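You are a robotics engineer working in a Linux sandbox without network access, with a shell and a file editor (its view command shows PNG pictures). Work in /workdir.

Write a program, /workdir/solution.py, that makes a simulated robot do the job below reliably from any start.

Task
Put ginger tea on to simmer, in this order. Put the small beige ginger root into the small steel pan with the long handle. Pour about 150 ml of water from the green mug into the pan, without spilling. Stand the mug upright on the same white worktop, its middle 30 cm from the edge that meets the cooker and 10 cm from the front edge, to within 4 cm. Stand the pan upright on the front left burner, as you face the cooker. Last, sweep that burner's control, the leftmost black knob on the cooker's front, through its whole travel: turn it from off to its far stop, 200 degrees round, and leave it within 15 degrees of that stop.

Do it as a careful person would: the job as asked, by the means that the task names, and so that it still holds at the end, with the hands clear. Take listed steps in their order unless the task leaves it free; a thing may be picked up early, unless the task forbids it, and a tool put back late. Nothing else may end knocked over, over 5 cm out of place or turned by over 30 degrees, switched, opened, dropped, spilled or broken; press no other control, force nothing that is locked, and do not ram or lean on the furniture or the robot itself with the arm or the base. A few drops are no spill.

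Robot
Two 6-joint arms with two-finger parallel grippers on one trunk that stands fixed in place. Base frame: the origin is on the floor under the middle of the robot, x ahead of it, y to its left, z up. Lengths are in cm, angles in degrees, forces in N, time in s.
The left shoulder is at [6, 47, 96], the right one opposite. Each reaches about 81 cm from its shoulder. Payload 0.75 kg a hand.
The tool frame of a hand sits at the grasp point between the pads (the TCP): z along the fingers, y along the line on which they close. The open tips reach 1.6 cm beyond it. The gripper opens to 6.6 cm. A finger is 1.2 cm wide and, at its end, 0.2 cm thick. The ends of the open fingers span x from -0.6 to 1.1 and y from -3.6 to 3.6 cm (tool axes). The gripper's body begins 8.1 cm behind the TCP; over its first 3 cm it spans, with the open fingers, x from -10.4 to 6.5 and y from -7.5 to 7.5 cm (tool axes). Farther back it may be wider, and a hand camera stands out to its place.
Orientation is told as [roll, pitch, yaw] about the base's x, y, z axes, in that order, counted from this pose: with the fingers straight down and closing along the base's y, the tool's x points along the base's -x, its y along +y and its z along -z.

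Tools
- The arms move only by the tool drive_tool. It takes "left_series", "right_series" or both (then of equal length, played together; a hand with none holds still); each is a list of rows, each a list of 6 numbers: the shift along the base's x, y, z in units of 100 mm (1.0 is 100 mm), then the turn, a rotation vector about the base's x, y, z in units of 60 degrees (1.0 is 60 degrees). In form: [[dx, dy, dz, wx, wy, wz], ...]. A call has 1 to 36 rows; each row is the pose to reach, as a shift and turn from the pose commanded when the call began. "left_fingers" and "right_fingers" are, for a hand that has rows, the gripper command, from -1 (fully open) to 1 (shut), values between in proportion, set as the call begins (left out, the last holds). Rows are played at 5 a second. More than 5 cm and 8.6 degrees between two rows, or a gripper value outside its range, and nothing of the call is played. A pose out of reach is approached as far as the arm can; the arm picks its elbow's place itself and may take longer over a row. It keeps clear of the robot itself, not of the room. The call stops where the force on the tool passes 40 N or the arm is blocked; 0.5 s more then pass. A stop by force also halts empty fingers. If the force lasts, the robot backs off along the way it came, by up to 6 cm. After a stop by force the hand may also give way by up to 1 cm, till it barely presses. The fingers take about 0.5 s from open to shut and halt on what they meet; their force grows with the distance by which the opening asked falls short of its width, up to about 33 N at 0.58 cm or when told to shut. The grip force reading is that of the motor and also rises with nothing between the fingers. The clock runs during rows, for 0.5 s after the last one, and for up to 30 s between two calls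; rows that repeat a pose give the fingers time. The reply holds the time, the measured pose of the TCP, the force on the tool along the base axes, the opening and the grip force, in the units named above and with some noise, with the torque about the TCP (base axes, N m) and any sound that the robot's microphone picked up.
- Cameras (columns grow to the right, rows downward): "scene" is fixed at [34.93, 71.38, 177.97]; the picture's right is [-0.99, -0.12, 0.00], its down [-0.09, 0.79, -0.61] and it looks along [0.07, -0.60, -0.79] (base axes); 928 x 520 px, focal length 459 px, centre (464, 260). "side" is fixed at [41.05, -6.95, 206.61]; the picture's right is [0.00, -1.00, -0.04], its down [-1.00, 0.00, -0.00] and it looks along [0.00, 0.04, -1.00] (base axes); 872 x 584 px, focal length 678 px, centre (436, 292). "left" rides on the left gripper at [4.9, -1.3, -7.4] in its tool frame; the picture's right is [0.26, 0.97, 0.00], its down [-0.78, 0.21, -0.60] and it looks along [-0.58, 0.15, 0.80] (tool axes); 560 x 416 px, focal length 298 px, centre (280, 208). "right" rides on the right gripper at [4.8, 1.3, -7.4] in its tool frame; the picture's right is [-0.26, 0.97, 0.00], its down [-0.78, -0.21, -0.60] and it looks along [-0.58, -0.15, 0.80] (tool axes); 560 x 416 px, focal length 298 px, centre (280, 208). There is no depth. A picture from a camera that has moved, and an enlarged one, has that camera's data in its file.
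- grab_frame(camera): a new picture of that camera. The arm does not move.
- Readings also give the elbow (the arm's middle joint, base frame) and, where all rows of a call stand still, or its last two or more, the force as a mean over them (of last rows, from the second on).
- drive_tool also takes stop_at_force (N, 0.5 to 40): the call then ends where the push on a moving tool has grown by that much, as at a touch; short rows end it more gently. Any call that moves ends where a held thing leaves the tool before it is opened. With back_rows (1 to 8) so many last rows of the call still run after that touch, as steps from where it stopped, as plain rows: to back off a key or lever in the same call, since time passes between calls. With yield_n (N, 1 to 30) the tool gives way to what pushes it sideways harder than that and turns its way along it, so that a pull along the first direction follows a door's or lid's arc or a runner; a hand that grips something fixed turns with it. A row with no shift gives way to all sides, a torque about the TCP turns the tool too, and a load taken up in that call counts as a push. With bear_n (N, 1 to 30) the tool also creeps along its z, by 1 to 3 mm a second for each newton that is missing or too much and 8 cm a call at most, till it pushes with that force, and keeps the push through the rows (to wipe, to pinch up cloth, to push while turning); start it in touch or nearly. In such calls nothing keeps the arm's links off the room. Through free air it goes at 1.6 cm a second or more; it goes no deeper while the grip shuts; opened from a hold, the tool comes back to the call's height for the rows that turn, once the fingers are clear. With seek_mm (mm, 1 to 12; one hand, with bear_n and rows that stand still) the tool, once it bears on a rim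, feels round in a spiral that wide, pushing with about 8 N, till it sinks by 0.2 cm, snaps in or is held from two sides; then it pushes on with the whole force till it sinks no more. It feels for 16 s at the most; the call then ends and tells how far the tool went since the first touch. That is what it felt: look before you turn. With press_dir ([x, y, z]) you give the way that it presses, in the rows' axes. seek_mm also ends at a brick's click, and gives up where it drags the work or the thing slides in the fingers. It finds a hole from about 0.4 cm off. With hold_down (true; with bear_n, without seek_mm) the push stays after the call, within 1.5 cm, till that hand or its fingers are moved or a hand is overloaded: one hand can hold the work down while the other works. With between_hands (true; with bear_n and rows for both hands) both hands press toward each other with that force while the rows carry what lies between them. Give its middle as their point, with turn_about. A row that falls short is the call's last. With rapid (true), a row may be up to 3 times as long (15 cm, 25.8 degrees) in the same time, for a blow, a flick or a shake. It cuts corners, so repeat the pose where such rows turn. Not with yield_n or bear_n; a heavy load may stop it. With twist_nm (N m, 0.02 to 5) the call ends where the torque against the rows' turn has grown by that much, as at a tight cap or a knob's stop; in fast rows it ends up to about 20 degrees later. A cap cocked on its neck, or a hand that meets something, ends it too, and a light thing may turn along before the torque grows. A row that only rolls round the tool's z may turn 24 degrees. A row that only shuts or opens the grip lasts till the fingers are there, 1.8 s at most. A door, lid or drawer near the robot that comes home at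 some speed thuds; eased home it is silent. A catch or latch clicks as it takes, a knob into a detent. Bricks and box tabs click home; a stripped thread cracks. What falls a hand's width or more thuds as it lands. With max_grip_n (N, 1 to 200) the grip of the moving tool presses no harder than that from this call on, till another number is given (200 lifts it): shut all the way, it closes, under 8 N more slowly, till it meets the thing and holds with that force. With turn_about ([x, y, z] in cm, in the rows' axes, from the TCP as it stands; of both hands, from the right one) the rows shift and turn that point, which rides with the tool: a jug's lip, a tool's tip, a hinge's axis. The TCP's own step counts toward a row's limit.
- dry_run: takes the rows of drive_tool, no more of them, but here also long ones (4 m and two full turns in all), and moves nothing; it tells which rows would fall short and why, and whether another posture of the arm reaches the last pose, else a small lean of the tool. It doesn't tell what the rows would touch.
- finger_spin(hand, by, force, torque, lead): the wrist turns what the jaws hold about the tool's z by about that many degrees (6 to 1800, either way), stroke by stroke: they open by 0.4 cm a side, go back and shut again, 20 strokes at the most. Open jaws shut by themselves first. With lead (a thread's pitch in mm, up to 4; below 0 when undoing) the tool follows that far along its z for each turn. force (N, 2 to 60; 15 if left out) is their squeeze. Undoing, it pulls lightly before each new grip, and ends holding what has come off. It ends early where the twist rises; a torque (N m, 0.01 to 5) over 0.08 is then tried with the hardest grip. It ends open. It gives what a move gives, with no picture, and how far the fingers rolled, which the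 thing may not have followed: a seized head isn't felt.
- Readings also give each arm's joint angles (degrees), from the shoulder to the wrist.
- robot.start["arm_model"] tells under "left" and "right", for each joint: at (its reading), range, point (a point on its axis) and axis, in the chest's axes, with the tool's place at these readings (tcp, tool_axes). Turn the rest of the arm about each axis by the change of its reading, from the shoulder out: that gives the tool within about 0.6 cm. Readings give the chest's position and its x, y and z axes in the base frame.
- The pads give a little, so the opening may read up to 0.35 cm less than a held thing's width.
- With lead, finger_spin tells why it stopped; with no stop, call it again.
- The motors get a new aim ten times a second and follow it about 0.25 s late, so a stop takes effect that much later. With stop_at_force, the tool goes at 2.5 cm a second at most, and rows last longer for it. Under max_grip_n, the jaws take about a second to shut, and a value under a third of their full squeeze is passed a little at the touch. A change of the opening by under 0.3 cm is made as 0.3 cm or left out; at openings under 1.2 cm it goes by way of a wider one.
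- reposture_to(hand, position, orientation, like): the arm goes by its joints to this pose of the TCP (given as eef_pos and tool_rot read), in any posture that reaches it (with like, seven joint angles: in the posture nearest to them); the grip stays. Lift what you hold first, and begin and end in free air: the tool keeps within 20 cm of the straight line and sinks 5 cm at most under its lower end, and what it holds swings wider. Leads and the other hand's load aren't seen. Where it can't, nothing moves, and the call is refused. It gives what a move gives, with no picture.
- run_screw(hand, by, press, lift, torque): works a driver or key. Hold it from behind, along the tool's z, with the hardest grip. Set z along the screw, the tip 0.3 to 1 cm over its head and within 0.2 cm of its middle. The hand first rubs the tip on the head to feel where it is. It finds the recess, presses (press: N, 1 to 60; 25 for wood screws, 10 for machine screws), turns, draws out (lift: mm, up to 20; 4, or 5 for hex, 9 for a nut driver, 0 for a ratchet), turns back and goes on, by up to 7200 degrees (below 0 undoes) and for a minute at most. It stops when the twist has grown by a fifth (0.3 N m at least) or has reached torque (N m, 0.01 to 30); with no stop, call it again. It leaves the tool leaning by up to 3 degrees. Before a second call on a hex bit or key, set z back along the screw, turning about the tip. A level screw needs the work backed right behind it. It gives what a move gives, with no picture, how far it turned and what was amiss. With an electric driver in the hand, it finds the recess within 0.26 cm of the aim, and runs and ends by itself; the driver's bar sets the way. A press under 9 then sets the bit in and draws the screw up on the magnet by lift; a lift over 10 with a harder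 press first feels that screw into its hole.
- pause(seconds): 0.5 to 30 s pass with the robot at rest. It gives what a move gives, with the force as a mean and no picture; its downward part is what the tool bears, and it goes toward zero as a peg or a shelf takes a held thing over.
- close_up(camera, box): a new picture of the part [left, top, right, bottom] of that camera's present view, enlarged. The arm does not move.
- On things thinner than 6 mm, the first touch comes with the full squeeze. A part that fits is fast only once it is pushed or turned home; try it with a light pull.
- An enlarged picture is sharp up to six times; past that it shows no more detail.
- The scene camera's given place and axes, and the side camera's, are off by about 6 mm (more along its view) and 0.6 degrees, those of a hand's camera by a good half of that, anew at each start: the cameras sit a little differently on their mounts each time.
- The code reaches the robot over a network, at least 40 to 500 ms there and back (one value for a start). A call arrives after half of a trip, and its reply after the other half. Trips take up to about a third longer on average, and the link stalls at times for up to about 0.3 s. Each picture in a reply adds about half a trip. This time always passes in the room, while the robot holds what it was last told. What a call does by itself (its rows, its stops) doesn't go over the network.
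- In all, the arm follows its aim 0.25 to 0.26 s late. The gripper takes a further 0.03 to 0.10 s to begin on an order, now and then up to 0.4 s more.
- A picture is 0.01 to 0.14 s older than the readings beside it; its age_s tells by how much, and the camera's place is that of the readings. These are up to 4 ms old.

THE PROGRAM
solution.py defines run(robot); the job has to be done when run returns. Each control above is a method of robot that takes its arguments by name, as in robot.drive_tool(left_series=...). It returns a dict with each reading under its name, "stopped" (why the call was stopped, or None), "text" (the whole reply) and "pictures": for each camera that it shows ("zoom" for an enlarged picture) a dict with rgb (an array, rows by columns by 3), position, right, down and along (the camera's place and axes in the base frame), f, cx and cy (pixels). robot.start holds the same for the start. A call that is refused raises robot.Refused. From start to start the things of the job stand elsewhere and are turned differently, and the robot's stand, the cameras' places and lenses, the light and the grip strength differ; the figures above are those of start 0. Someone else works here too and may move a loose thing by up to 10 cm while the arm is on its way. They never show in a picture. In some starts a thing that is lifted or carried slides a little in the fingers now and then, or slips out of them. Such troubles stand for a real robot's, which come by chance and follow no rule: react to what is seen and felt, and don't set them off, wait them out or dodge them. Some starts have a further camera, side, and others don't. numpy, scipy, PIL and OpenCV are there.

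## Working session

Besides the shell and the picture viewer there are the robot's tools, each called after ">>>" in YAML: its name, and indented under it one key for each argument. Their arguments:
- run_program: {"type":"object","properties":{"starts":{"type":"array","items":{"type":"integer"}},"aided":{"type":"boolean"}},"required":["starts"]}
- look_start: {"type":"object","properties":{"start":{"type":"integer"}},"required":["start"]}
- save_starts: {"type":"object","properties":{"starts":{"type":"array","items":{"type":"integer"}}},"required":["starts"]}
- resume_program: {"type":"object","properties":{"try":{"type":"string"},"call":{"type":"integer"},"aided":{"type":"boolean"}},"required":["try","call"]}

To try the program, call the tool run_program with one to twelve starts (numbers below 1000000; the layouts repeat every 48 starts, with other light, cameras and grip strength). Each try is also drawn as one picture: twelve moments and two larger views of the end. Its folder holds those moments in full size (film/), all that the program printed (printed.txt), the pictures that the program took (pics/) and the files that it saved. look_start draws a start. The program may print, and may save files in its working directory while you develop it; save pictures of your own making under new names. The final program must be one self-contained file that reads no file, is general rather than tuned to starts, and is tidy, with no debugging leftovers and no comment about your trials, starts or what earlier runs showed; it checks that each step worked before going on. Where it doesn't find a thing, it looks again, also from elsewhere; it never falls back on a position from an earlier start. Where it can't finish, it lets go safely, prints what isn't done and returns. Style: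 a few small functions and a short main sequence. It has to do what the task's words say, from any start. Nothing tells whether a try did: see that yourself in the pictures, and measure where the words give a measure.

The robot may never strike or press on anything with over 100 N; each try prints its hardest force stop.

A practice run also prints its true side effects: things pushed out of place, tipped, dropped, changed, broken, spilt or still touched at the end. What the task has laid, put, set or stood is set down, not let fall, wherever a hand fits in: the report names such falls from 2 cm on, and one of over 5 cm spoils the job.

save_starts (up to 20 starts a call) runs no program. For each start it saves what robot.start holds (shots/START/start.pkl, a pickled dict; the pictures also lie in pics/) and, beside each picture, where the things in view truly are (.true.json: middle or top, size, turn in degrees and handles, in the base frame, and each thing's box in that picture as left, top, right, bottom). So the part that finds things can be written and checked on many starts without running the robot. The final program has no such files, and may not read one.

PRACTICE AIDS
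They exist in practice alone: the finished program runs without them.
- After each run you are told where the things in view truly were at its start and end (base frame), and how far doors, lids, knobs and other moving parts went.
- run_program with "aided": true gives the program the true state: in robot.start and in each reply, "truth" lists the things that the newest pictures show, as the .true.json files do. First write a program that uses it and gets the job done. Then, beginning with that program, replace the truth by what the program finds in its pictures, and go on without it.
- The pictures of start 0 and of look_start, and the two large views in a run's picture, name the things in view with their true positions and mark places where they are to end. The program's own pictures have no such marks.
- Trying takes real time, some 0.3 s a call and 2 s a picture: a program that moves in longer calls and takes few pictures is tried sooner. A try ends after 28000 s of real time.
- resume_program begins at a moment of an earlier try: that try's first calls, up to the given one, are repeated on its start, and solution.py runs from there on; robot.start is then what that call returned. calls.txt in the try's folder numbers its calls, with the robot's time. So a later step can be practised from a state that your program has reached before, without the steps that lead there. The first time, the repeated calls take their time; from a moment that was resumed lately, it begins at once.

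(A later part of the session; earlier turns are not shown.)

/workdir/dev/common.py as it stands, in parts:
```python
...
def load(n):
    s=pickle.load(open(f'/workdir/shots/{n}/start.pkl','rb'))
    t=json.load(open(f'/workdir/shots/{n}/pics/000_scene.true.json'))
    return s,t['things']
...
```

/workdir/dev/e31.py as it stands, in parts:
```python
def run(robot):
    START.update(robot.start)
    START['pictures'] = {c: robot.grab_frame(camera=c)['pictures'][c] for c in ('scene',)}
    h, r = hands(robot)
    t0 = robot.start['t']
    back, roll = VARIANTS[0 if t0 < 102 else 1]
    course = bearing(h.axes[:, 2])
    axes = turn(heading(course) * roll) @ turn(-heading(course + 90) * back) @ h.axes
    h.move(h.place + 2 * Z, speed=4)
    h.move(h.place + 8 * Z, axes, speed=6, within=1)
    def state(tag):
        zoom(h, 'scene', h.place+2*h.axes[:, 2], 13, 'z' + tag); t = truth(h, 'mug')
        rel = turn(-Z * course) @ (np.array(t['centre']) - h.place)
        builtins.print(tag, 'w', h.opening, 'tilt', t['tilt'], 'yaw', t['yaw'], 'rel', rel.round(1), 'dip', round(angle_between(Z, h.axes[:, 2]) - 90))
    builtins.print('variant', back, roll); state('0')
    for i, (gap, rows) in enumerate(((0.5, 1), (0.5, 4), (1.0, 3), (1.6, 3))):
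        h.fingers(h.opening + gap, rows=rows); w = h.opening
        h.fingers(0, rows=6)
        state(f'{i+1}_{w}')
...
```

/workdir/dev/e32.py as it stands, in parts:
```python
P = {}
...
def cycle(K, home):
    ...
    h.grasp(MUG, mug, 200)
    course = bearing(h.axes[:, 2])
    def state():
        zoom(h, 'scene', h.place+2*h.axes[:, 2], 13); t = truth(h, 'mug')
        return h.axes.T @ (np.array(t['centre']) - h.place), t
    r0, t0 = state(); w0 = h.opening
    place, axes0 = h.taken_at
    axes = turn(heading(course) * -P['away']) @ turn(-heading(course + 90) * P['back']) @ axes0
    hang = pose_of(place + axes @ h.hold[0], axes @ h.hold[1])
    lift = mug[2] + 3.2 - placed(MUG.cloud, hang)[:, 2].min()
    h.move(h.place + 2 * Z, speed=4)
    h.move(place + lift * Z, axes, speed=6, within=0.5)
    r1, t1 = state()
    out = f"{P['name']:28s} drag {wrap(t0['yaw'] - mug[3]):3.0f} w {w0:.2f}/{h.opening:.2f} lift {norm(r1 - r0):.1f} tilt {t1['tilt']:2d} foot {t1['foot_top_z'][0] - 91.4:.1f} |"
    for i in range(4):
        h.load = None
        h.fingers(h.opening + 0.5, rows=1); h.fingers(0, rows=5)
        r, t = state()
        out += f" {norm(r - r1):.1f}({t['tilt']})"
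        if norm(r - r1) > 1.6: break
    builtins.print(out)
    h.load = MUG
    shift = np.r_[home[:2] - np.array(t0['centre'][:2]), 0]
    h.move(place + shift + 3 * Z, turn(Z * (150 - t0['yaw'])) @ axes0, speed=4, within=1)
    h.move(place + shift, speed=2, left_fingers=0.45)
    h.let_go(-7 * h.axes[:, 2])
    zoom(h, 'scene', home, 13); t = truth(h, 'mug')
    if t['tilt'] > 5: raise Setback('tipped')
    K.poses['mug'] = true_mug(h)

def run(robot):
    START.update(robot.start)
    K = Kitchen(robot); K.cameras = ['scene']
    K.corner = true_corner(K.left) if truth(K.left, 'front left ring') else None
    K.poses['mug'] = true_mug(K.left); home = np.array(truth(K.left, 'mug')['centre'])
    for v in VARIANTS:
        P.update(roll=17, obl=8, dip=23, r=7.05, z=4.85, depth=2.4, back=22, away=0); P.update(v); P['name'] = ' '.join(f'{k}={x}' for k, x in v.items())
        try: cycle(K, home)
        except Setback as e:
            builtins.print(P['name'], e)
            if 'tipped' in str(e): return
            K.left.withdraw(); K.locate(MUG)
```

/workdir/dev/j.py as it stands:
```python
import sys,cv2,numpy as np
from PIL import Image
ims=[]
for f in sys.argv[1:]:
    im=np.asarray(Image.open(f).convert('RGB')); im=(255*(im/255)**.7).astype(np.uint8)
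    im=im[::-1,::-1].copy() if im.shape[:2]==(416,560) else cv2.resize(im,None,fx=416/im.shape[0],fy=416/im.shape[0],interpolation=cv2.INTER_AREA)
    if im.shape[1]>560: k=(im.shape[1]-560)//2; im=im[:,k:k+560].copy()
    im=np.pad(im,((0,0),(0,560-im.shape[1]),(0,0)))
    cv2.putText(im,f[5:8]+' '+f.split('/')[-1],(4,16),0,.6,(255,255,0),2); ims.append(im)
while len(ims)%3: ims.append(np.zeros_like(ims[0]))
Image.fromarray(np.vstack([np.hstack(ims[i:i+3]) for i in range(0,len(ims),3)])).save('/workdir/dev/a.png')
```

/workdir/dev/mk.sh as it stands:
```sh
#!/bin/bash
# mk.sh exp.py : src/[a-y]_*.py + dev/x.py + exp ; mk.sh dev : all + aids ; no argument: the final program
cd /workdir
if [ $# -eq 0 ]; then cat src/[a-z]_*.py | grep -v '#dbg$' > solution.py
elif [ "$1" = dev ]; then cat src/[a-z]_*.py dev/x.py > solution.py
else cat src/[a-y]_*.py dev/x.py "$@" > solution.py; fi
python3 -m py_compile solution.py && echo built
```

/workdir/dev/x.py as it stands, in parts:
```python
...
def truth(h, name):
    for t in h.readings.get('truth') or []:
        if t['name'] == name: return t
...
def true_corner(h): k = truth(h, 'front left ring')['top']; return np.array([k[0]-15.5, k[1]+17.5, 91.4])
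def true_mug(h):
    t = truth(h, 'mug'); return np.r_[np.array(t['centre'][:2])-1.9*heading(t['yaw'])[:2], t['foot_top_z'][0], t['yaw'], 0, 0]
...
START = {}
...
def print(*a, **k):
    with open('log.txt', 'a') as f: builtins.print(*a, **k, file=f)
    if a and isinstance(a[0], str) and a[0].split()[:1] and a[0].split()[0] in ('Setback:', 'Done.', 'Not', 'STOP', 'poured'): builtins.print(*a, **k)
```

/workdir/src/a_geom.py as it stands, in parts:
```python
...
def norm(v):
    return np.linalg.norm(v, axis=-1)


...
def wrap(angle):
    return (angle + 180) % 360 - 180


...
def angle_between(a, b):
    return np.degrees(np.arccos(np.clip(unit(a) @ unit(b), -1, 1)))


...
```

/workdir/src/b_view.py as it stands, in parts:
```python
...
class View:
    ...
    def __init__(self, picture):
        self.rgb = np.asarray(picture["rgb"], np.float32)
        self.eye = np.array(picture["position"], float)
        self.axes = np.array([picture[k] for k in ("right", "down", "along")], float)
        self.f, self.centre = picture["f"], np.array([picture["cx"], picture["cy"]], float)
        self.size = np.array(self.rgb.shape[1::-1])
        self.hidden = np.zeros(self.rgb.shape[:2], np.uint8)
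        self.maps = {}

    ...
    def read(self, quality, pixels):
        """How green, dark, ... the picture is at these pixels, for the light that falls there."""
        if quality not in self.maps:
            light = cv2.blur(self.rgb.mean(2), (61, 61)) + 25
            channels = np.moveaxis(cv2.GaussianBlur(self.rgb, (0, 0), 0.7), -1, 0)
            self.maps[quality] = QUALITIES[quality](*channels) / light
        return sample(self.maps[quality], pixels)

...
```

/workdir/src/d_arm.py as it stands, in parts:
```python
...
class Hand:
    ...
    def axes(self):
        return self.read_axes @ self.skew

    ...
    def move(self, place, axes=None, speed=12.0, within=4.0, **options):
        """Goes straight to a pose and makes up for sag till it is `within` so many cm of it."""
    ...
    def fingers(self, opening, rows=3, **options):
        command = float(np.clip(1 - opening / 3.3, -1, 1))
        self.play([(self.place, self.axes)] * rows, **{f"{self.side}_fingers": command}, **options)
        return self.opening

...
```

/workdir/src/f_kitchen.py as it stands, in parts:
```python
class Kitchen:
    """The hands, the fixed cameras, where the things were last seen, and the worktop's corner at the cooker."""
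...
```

>>> run_program:
  starts: [147,145,5]
  aided: true

```text
start 147: the program ran to its end; ended at 44 s after 29 calls; force stops 0; side effects: mug tipped; spilled 191 ml or g; mug is still touched; something was spilt; picture: runs/070_start147/film.png
truly, at the start (base frame, cm): ginger root middle [39.0, 11.7, 92.4], turned -78.0 degrees; milk pan middle [56.9, 16.9, 96.3], turned -125.0 degrees; mug middle [43.4, 27.9, 96.1], turned 150.0 degrees; left worktop top [49.0, 38.0, 91.4], turned -90.0 degrees; front left ring top [51.5, -11.5, 94.6], turned -90.0 degrees; front left knob middle [31.8, -7.9, 85.3], turned to 0.0 degrees (shut 0.0, open 200.0); back right knob middle [31.8, -45.0, 85.3], turned to 0.0 degrees (shut 0.0, open 200.0); front right knob middle [31.8, -56.1, 85.3], turned to 0.0 degrees (shut 0.0, open 200.0); burner cap middle [51.5, -52.5, 92.7], turned -90.0 degrees; right hob grate middle [63.2, -49.6, 92.7], turned -90.0 degrees; back left knob middle [31.8, -19.0, 85.3], turned to 0.0 degrees (shut 0.0, open 200.0)
truly, at the end (base frame, cm): ginger root middle [39.0, 11.7, 92.4], turned -78.0 degrees; milk pan middle [56.9, 16.9, 96.3], turned -125.0 degrees; mug middle [41.5, 29.0, 94.5], turned 146.0 degrees; left worktop top [49.0, 38.0, 91.4], turned -90.0 degrees; front left ring top [51.5, -11.5, 94.6], turned -90.0 degrees; front left knob middle [31.8, -7.9, 85.3], turned to 0.0 degrees (shut 0.0, open 200.0); utensil drawer middle [57.4, 38.4, 77.4], slid to 0.0 (shut 0.0, open 40.0); wide hand towel middle [35.3, 32.4, 69.5], its own corners [[34.3, 42.5, 60.1], [34.5, 23.6, 59.5], [35.4, 23.1, 58.4], [35.9, 41.8, 58.3]], 8% lying open; apple middle [70.5, 30.2, 97.5], turned -104.0 degrees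; back right knob middle [31.8, -45.0, 85.3], turned to 0.0 degrees (shut 0.0, open 200.0); orange middle [69.9, 44.8, 98.0], turned -54.0 degrees; front right knob middle [31.8, -56.1, 85.3], turned to 0.0 degrees (shut 0.0, open 200.0); burner cap middle [51.5, -52.5, 92.7], turned -90.0 degrees; orange middle [73.3, 37.4, 98.3], turned -51.0 degrees; orange middle [77.4, 27.7, 97.7], turned -91.0 degrees; orange middle [75.2, 50.9, 99.2], turned -110.0 degrees
truly, parts that move: front left knob turns from 0 (shut) to 200 (open) degrees: 0 at the start, 0 to 0 on the way, 0 at the end; back right knob turns from 0 (shut) to 200 (open) degrees: 0 at the start, 0 to 0 on the way, 0 at the end; front right knob turns from 0 (shut) to 200 (open) degrees: 0 at the start, 0 to 0 on the way, 0 at the end; back left knob turns from 0 (shut) to 200 (open) degrees: 0 at the start, 0 to 0 on the way, 0 at the end; utensil drawer slides from 0 (shut) to 400 (open) mm: 0 at the start, 0 to 0 on the way, 0 at the end
back=22                      drag   4 w 0.75/0.60 lift 1.8 tilt 12 foot 2.9 | 2.6(48)
back=22 tipped

start 145: the program ran to its end; ended at 45 s after 29 calls; force stops 0; side effects: mug tipped; spilled 195 ml or g; spilled 6 ml, which were soaked up; something was spilt; picture: runs/070_start145/film.png
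truly, at the start (base frame, cm): ginger root middle [33.5, -2.9, 92.4], turned 70.0 degrees; milk pan middle [51.9, 1.9, 96.3], turned -125.0 degrees; mug middle [38.4, 12.9, 96.1], turned 150.0 degrees; left worktop top [44.0, 23.0, 91.4], turned -90.0 degrees; front left ring top [46.5, -26.5, 94.6], turned -90.0 degrees; front left knob middle [26.8, -22.9, 85.3], turned to 0.0 degrees (shut 0.0, open 200.0); back right knob middle [26.8, -60.0, 85.3], turned to 0.0 degrees (shut 0.0, open 200.0); back left knob middle [26.8, -34.0, 85.3], turned to 0.0 degrees (shut 0.0, open 200.0); burner cap middle [46.5, -67.5, 92.7], turned -90.0 degrees; burner cap middle [46.5, -26.5, 92.7], turned -90.0 degrees; right hob grate middle [58.2, -64.6, 92.7], turned -90.0 degrees; front right knob middle [26.8, -71.1, 85.3], turned to 0.0 degrees (shut 0.0, open 200.0); left hob grate middle [58.2, -29.4, 92.7], turned -90.0 degrees; orange middle [64.9, 29.8, 98.0], turned -54.0 degrees; orange middle [70.2, 35.9, 99.2], turned -110.0 degrees
truly, at the end (base frame, cm): ginger root middle [33.5, -2.9, 92.4], turned 70.0 degrees; milk pan middle [51.9, 1.9, 96.3], turned -125.0 degrees; mug middle [34.0, 14.4, 94.4], turned 122.0 degrees; left worktop top [44.0, 23.0, 91.4], turned -90.0 degrees; front left ring top [46.5, -26.5, 94.6], turned -90.0 degrees; front left knob middle [26.8, -22.9, 85.3], turned to 0.0 degrees (shut 0.0, open 200.0); utensil drawer middle [52.4, 23.4, 77.4], slid to 0.0 (shut 0.0, open 40.0); wide hand towel middle [30.3, 17.4, 69.4], its own corners [[29.3, 27.6, 60.1], [29.9, 8.8, 59.4], [30.3, 8.1, 58.4], [30.9, 26.8, 58.3]], 8% lying open; apple middle [65.5, 15.2, 97.5], turned -104.0 degrees; orange middle [64.9, 29.8, 98.0], turned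 -54.0 degrees; orange middle [68.3, 22.4, 98.3], turned -51.0 degrees; back right knob middle [26.8, -60.0, 85.3], turned to 0.0 degrees (shut 0.0, open 200.0); back left knob middle [26.8, -34.0, 85.3], turned to 0.0 degrees (shut 0.0, open 200.0); burner cap middle [46.5, -67.5, 92.7], turned -90.0 degrees; burner cap middle [46.5, -26.5, 92.7], turned -90.0 degrees; orange middle [72.4, 12.7, 97.7], turned -91.0 degrees
truly, parts that move: front left knob turns from 0 (shut) to 200 (open) degrees: 0 at the start, 0 to 0 on the way, 0 at the end; back right knob turns from 0 (shut) to 200 (open) degrees: 0 at the start, 0 to 0 on the way, 0 at the end; back left knob turns from 0 (shut) to 200 (open) degrees: 0 at the start, 0 to 0 on the way, 0 at the end; front right knob turns from 0 (shut) to 200 (open) degrees: 0 at the start, 0 to 0 on the way, 0 at the end; utensil drawer slides from 0 (shut) to 400 (open) mm: 0 at the start, 0 to 0 on the way, 0 at the end
back=22                      drag   1 w 0.72/0.55 lift 1.8 tilt 14 foot 2.6 | 1.0(25) 3.2(42)
back=22 tipped

start 5: the program ran to its end; ended at 53 s after 31 calls; force stops 0; side effects: mug tipped; spilled 197 ml or g; mug is still touched; something was spilt; picture: runs/070_start5/film.png
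truly, at the start (base frame, cm): ginger root middle [33.6, 6.4, 92.4], turned -105.0 degrees; milk pan middle [51.9, 11.9, 96.3], turned -125.0 degrees; mug middle [38.4, 22.9, 96.1], turned 150.0 degrees; left worktop top [44.0, 33.0, 91.4], turned -90.0 degrees; front left ring top [46.5, -16.5, 94.6], turned -90.0 degrees; front left knob middle [26.8, -12.9, 85.3], turned to 0.0 degrees (shut 0.0, open 200.0); burner cap middle [46.5, -57.5, 92.7], turned -90.0 degrees; back right knob middle [26.8, -50.0, 85.3], turned to 0.0 degrees (shut 0.0, open 200.0); front right knob middle [26.8, -61.1, 85.3], turned to 0.0 degrees (shut 0.0, open 200.0); right hob grate middle [58.2, -54.6, 92.7], turned -90.0 degrees; back left knob middle [26.8, -24.0, 85.3], turned to 0.0 degrees (shut 0.0, open 200.0); pink gerbera middle [71.2, 8.6, 115.6], turned -90.0 degrees; burner cap middle [46.5, -16.5, 92.7], turned -90.0 degrees; pink gerbera middle [71.4, 13.8, 115.3], turned -90.0 degrees; apple middle [65.5, 25.2, 97.5], turned -104.0 degrees; left hob grate middle [58.2, -19.4, 92.7], turned -90.0 degrees
truly, at the end (base frame, cm): ginger root middle [33.6, 6.4, 92.4], turned -105.0 degrees; milk pan middle [51.9, 11.9, 96.3], turned -125.0 degrees; mug middle [40.2, 27.4, 96.2], turned 149.0 degrees; left worktop top [44.0, 33.0, 91.4], turned -90.0 degrees; front left ring top [46.5, -16.5, 94.6], turned -90.0 degrees; front left knob middle [26.8, -12.9, 85.3], turned to 0.0 degrees (shut 0.0, open 200.0); utensil drawer middle [52.4, 33.4, 77.4], slid to 0.0 (shut 0.0, open 40.0); wide hand towel middle [30.3, 27.4, 69.5], its own corners [[29.3, 37.5, 60.1], [29.5, 18.6, 59.5], [30.4, 18.1, 58.4], [30.9, 36.8, 58.3]], 8% lying open; apple middle [65.5, 25.2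, 97.5], turned -104.0 degrees; burner cap middle [46.5, -57.5, 92.7], turned -90.0 degrees; orange middle [64.9, 39.8, 98.0], turned -54.0 degrees; back right knob middle [26.8, -50.0, 85.3], turned to 0.0 degrees (shut 0.0, open 200.0); orange middle [68.3, 32.4, 98.3], turned -51.0 degrees; front right knob middle [26.8, -61.1, 85.3], turned to 0.0 degrees (shut 0.0, open 200.0); right hob grate middle [58.2, -54.6, 92.7], turned -90.0 degrees; orange middle [72.4, 22.7, 97.7], turned -91.0 degrees
truly, parts that move: front left knob turns from 0 (shut) to 200 (open) degrees: 0 at the start, 0 to 0 on the way, 0 at the end; back right knob turns from 0 (shut) to 200 (open) degrees: 0 at the start, 0 to 0 on the way, 0 at the end; front right knob turns from 0 (shut) to 200 (open) degrees: 0 at the start, 0 to 0 on the way, 0 at the end; back left knob turns from 0 (shut) to 200 (open) degrees: 0 at the start, 0 to 0 on the way, 0 at the end; utensil drawer slides from 0 (shut) to 400 (open) mm: 0 at the start, 0 to 0 on the way, 0 at the end
back=22                      drag   4 w 0.78/0.63 lift 1.7 tilt 14 foot 2.9 | 1.1(26) 1.3(29) 3.5(42)
back=22 tipped
```

```bash
cd /workdir; ls runs/070_start5/pics/*zoom.png | tr '\n' ' '; python3 dev/j.py $(ls runs/070_start5/pics/*zoom.png | head -5) $(ls runs/070_start147/pics/*zoom.png | sed -n 3p); pip list 2>/dev/null | head -40 | tr -s ' ' | tr '\n' ';'; which gcc g++ cc
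```

```text
runs/070_start5/pics/015_zoom.png runs/070_start5/pics/020_zoom.png runs/070_start5/pics/023_zoom.png runs/070_start5/pics/027_zoom.png runs/070_start5/pics/031_zoom.png runs/070_start5/pics/039_zoom.png which: no gcc in (/usr/local/sbin:/usr/local/bin:/usr/sbin:/usr/bin:/sbin:/bin)
which: no g++ in (/usr/local/sbin:/usr/local/bin:/usr/sbin:/usr/bin:/sbin:/bin)
which: no cc in (/usr/local/sbin:/usr/local/bin:/usr/sbin:/usr/bin:/sbin:/bin)
```

View /workdir/dev/a.png

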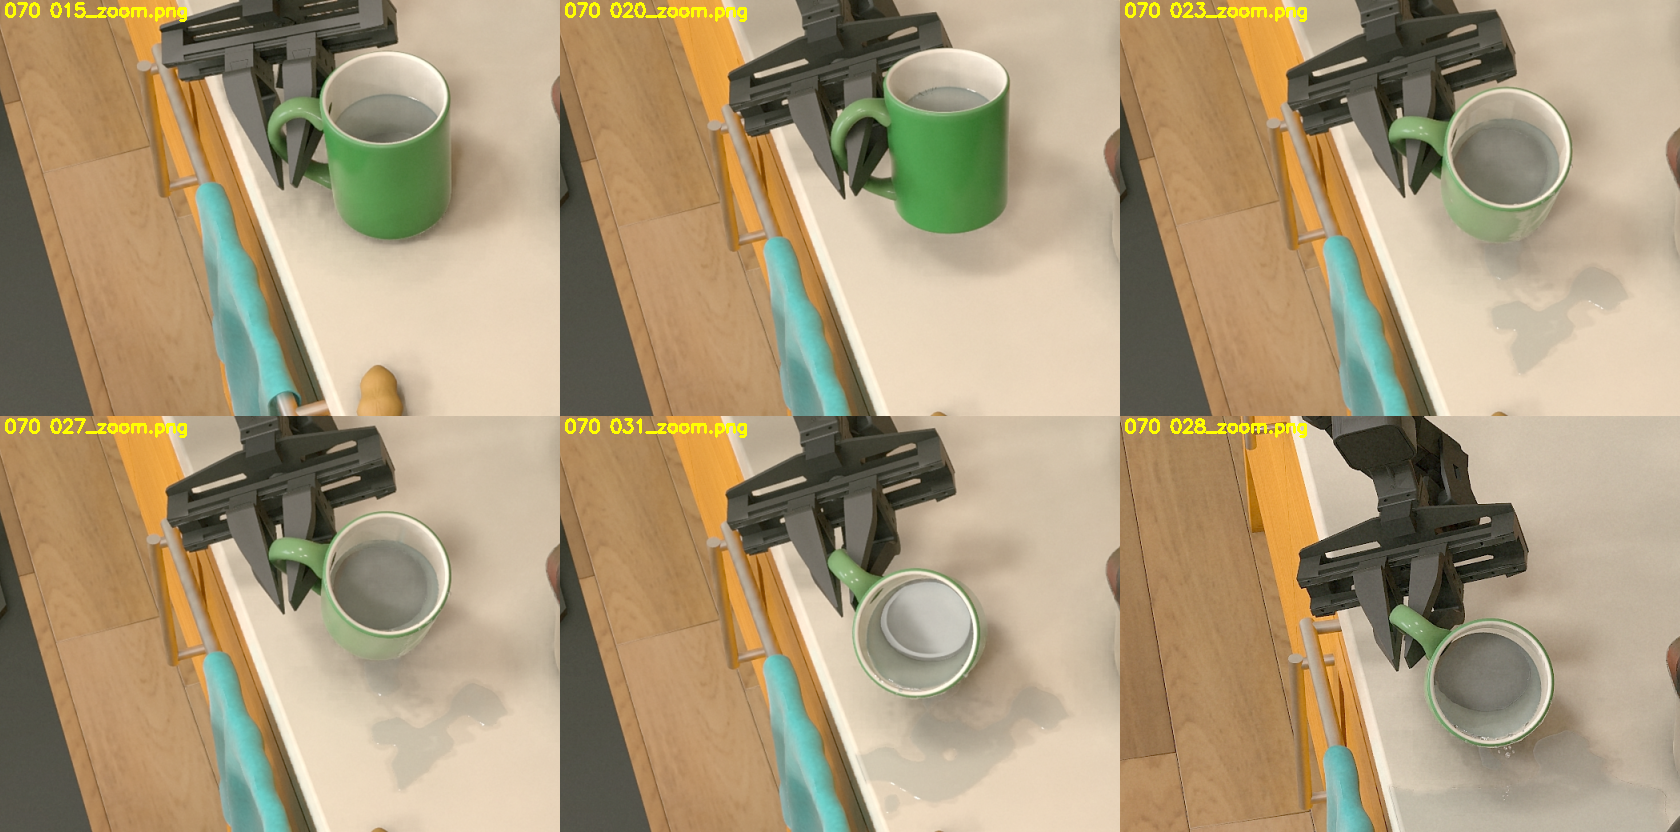

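```bash
cd /workdir; python3 - <<'E'
import pickle,glob
ids={}
for s in range(51):
    d=pickle.load(open(f'shots/{s}/start.pkl','rb')); ids[tuple(round(x,1) for x in d['pictures']['scene']['position'])]=s
open('dev/ids.py','w').write('IDS = '+repr(ids)+'\n'); print(len(ids))
E
grep -h "^water" runs/0{46,49,58,67}_*/log.txt | awk '$NF>160{print int($NF/10)*10}' | sort -n | uniq -c | tr '\n' ';'
python3 - <<'E'
s=open('/workdir/dev/e32.py').read()
a=s.index("    hang = pose_of"); b=s.index("def run(robot)")
s=s[:a]+'''    h.move(h.place + 2 * Z, speed=4)
    h.move(place + 11 * Z, axes, speed=6, within=1)
    r1, t1 = state()
    out = f"{P['name']:28s} drag {wrap(t0['yaw'] - mug[3]):3.0f} w {w0:.2f}/{h.opening:.2f} dip {angle_between(Z, h.axes[:, 2]) - 90:.0f} tilt {t1['tilt']:2d} yaw {t1['yaw']:.0f} |"
    for i in range(SLACKS):
        h.load = None
        h.fingers(h.opening + 0.5, rows=1); h.fingers(0, rows=5)
        r, t = state()
        out += f" {norm(r - r1):.1f}({t['tilt']},{t['yaw']:.0f})"
        if norm(r - r1) > 2.5: break
    builtins.print(out)

def run(robot):
    START.update(robot.start)
    start = IDS[tuple(round(x, 1) for x in robot.start['pictures']['scene']['position'])]
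    K = Kitchen(robot); K.cameras = ['scene']
    K.corner = true_corner(K.left)
    K.poses['mug'] = true_mug(K.left); home = np.array(truth(K.left, 'mug')['centre'])
    v = VARIANTS[[4, 5, 7, 10, 11, 12, 13, 14, 15, 16, 18, 47].index(start)]
    P.update(roll=17, obl=8, dip=23, r=7.05, z=4.85, depth=2.4, back=38, away=0); P.update(v); P['name'] = ' '.join(f'{k}={x}' for k, x in v.items())
    cycle(K, home)
'''
open('/workdir/dev/e33.py','w').write(s)
E
cat > dev/v32.py <<'E'
SLACKS = 2
VARIANTS = [dict(back=38), dict(back=38), dict(back=30, away=12), dict(depth=3.1), dict(roll=26, z=4.4), dict(roll=35, z=4.1, r=6.8), dict(roll=8), dict(obl=-4), dict(obl=18), dict(z=5.5), dict(away=-12), dict(back=10, away=22)]
E
dev/mk.sh dev/ids.py dev/e33.py dev/v32.py
```

```text
51
     17 190;     38 200;     13 210;built
```

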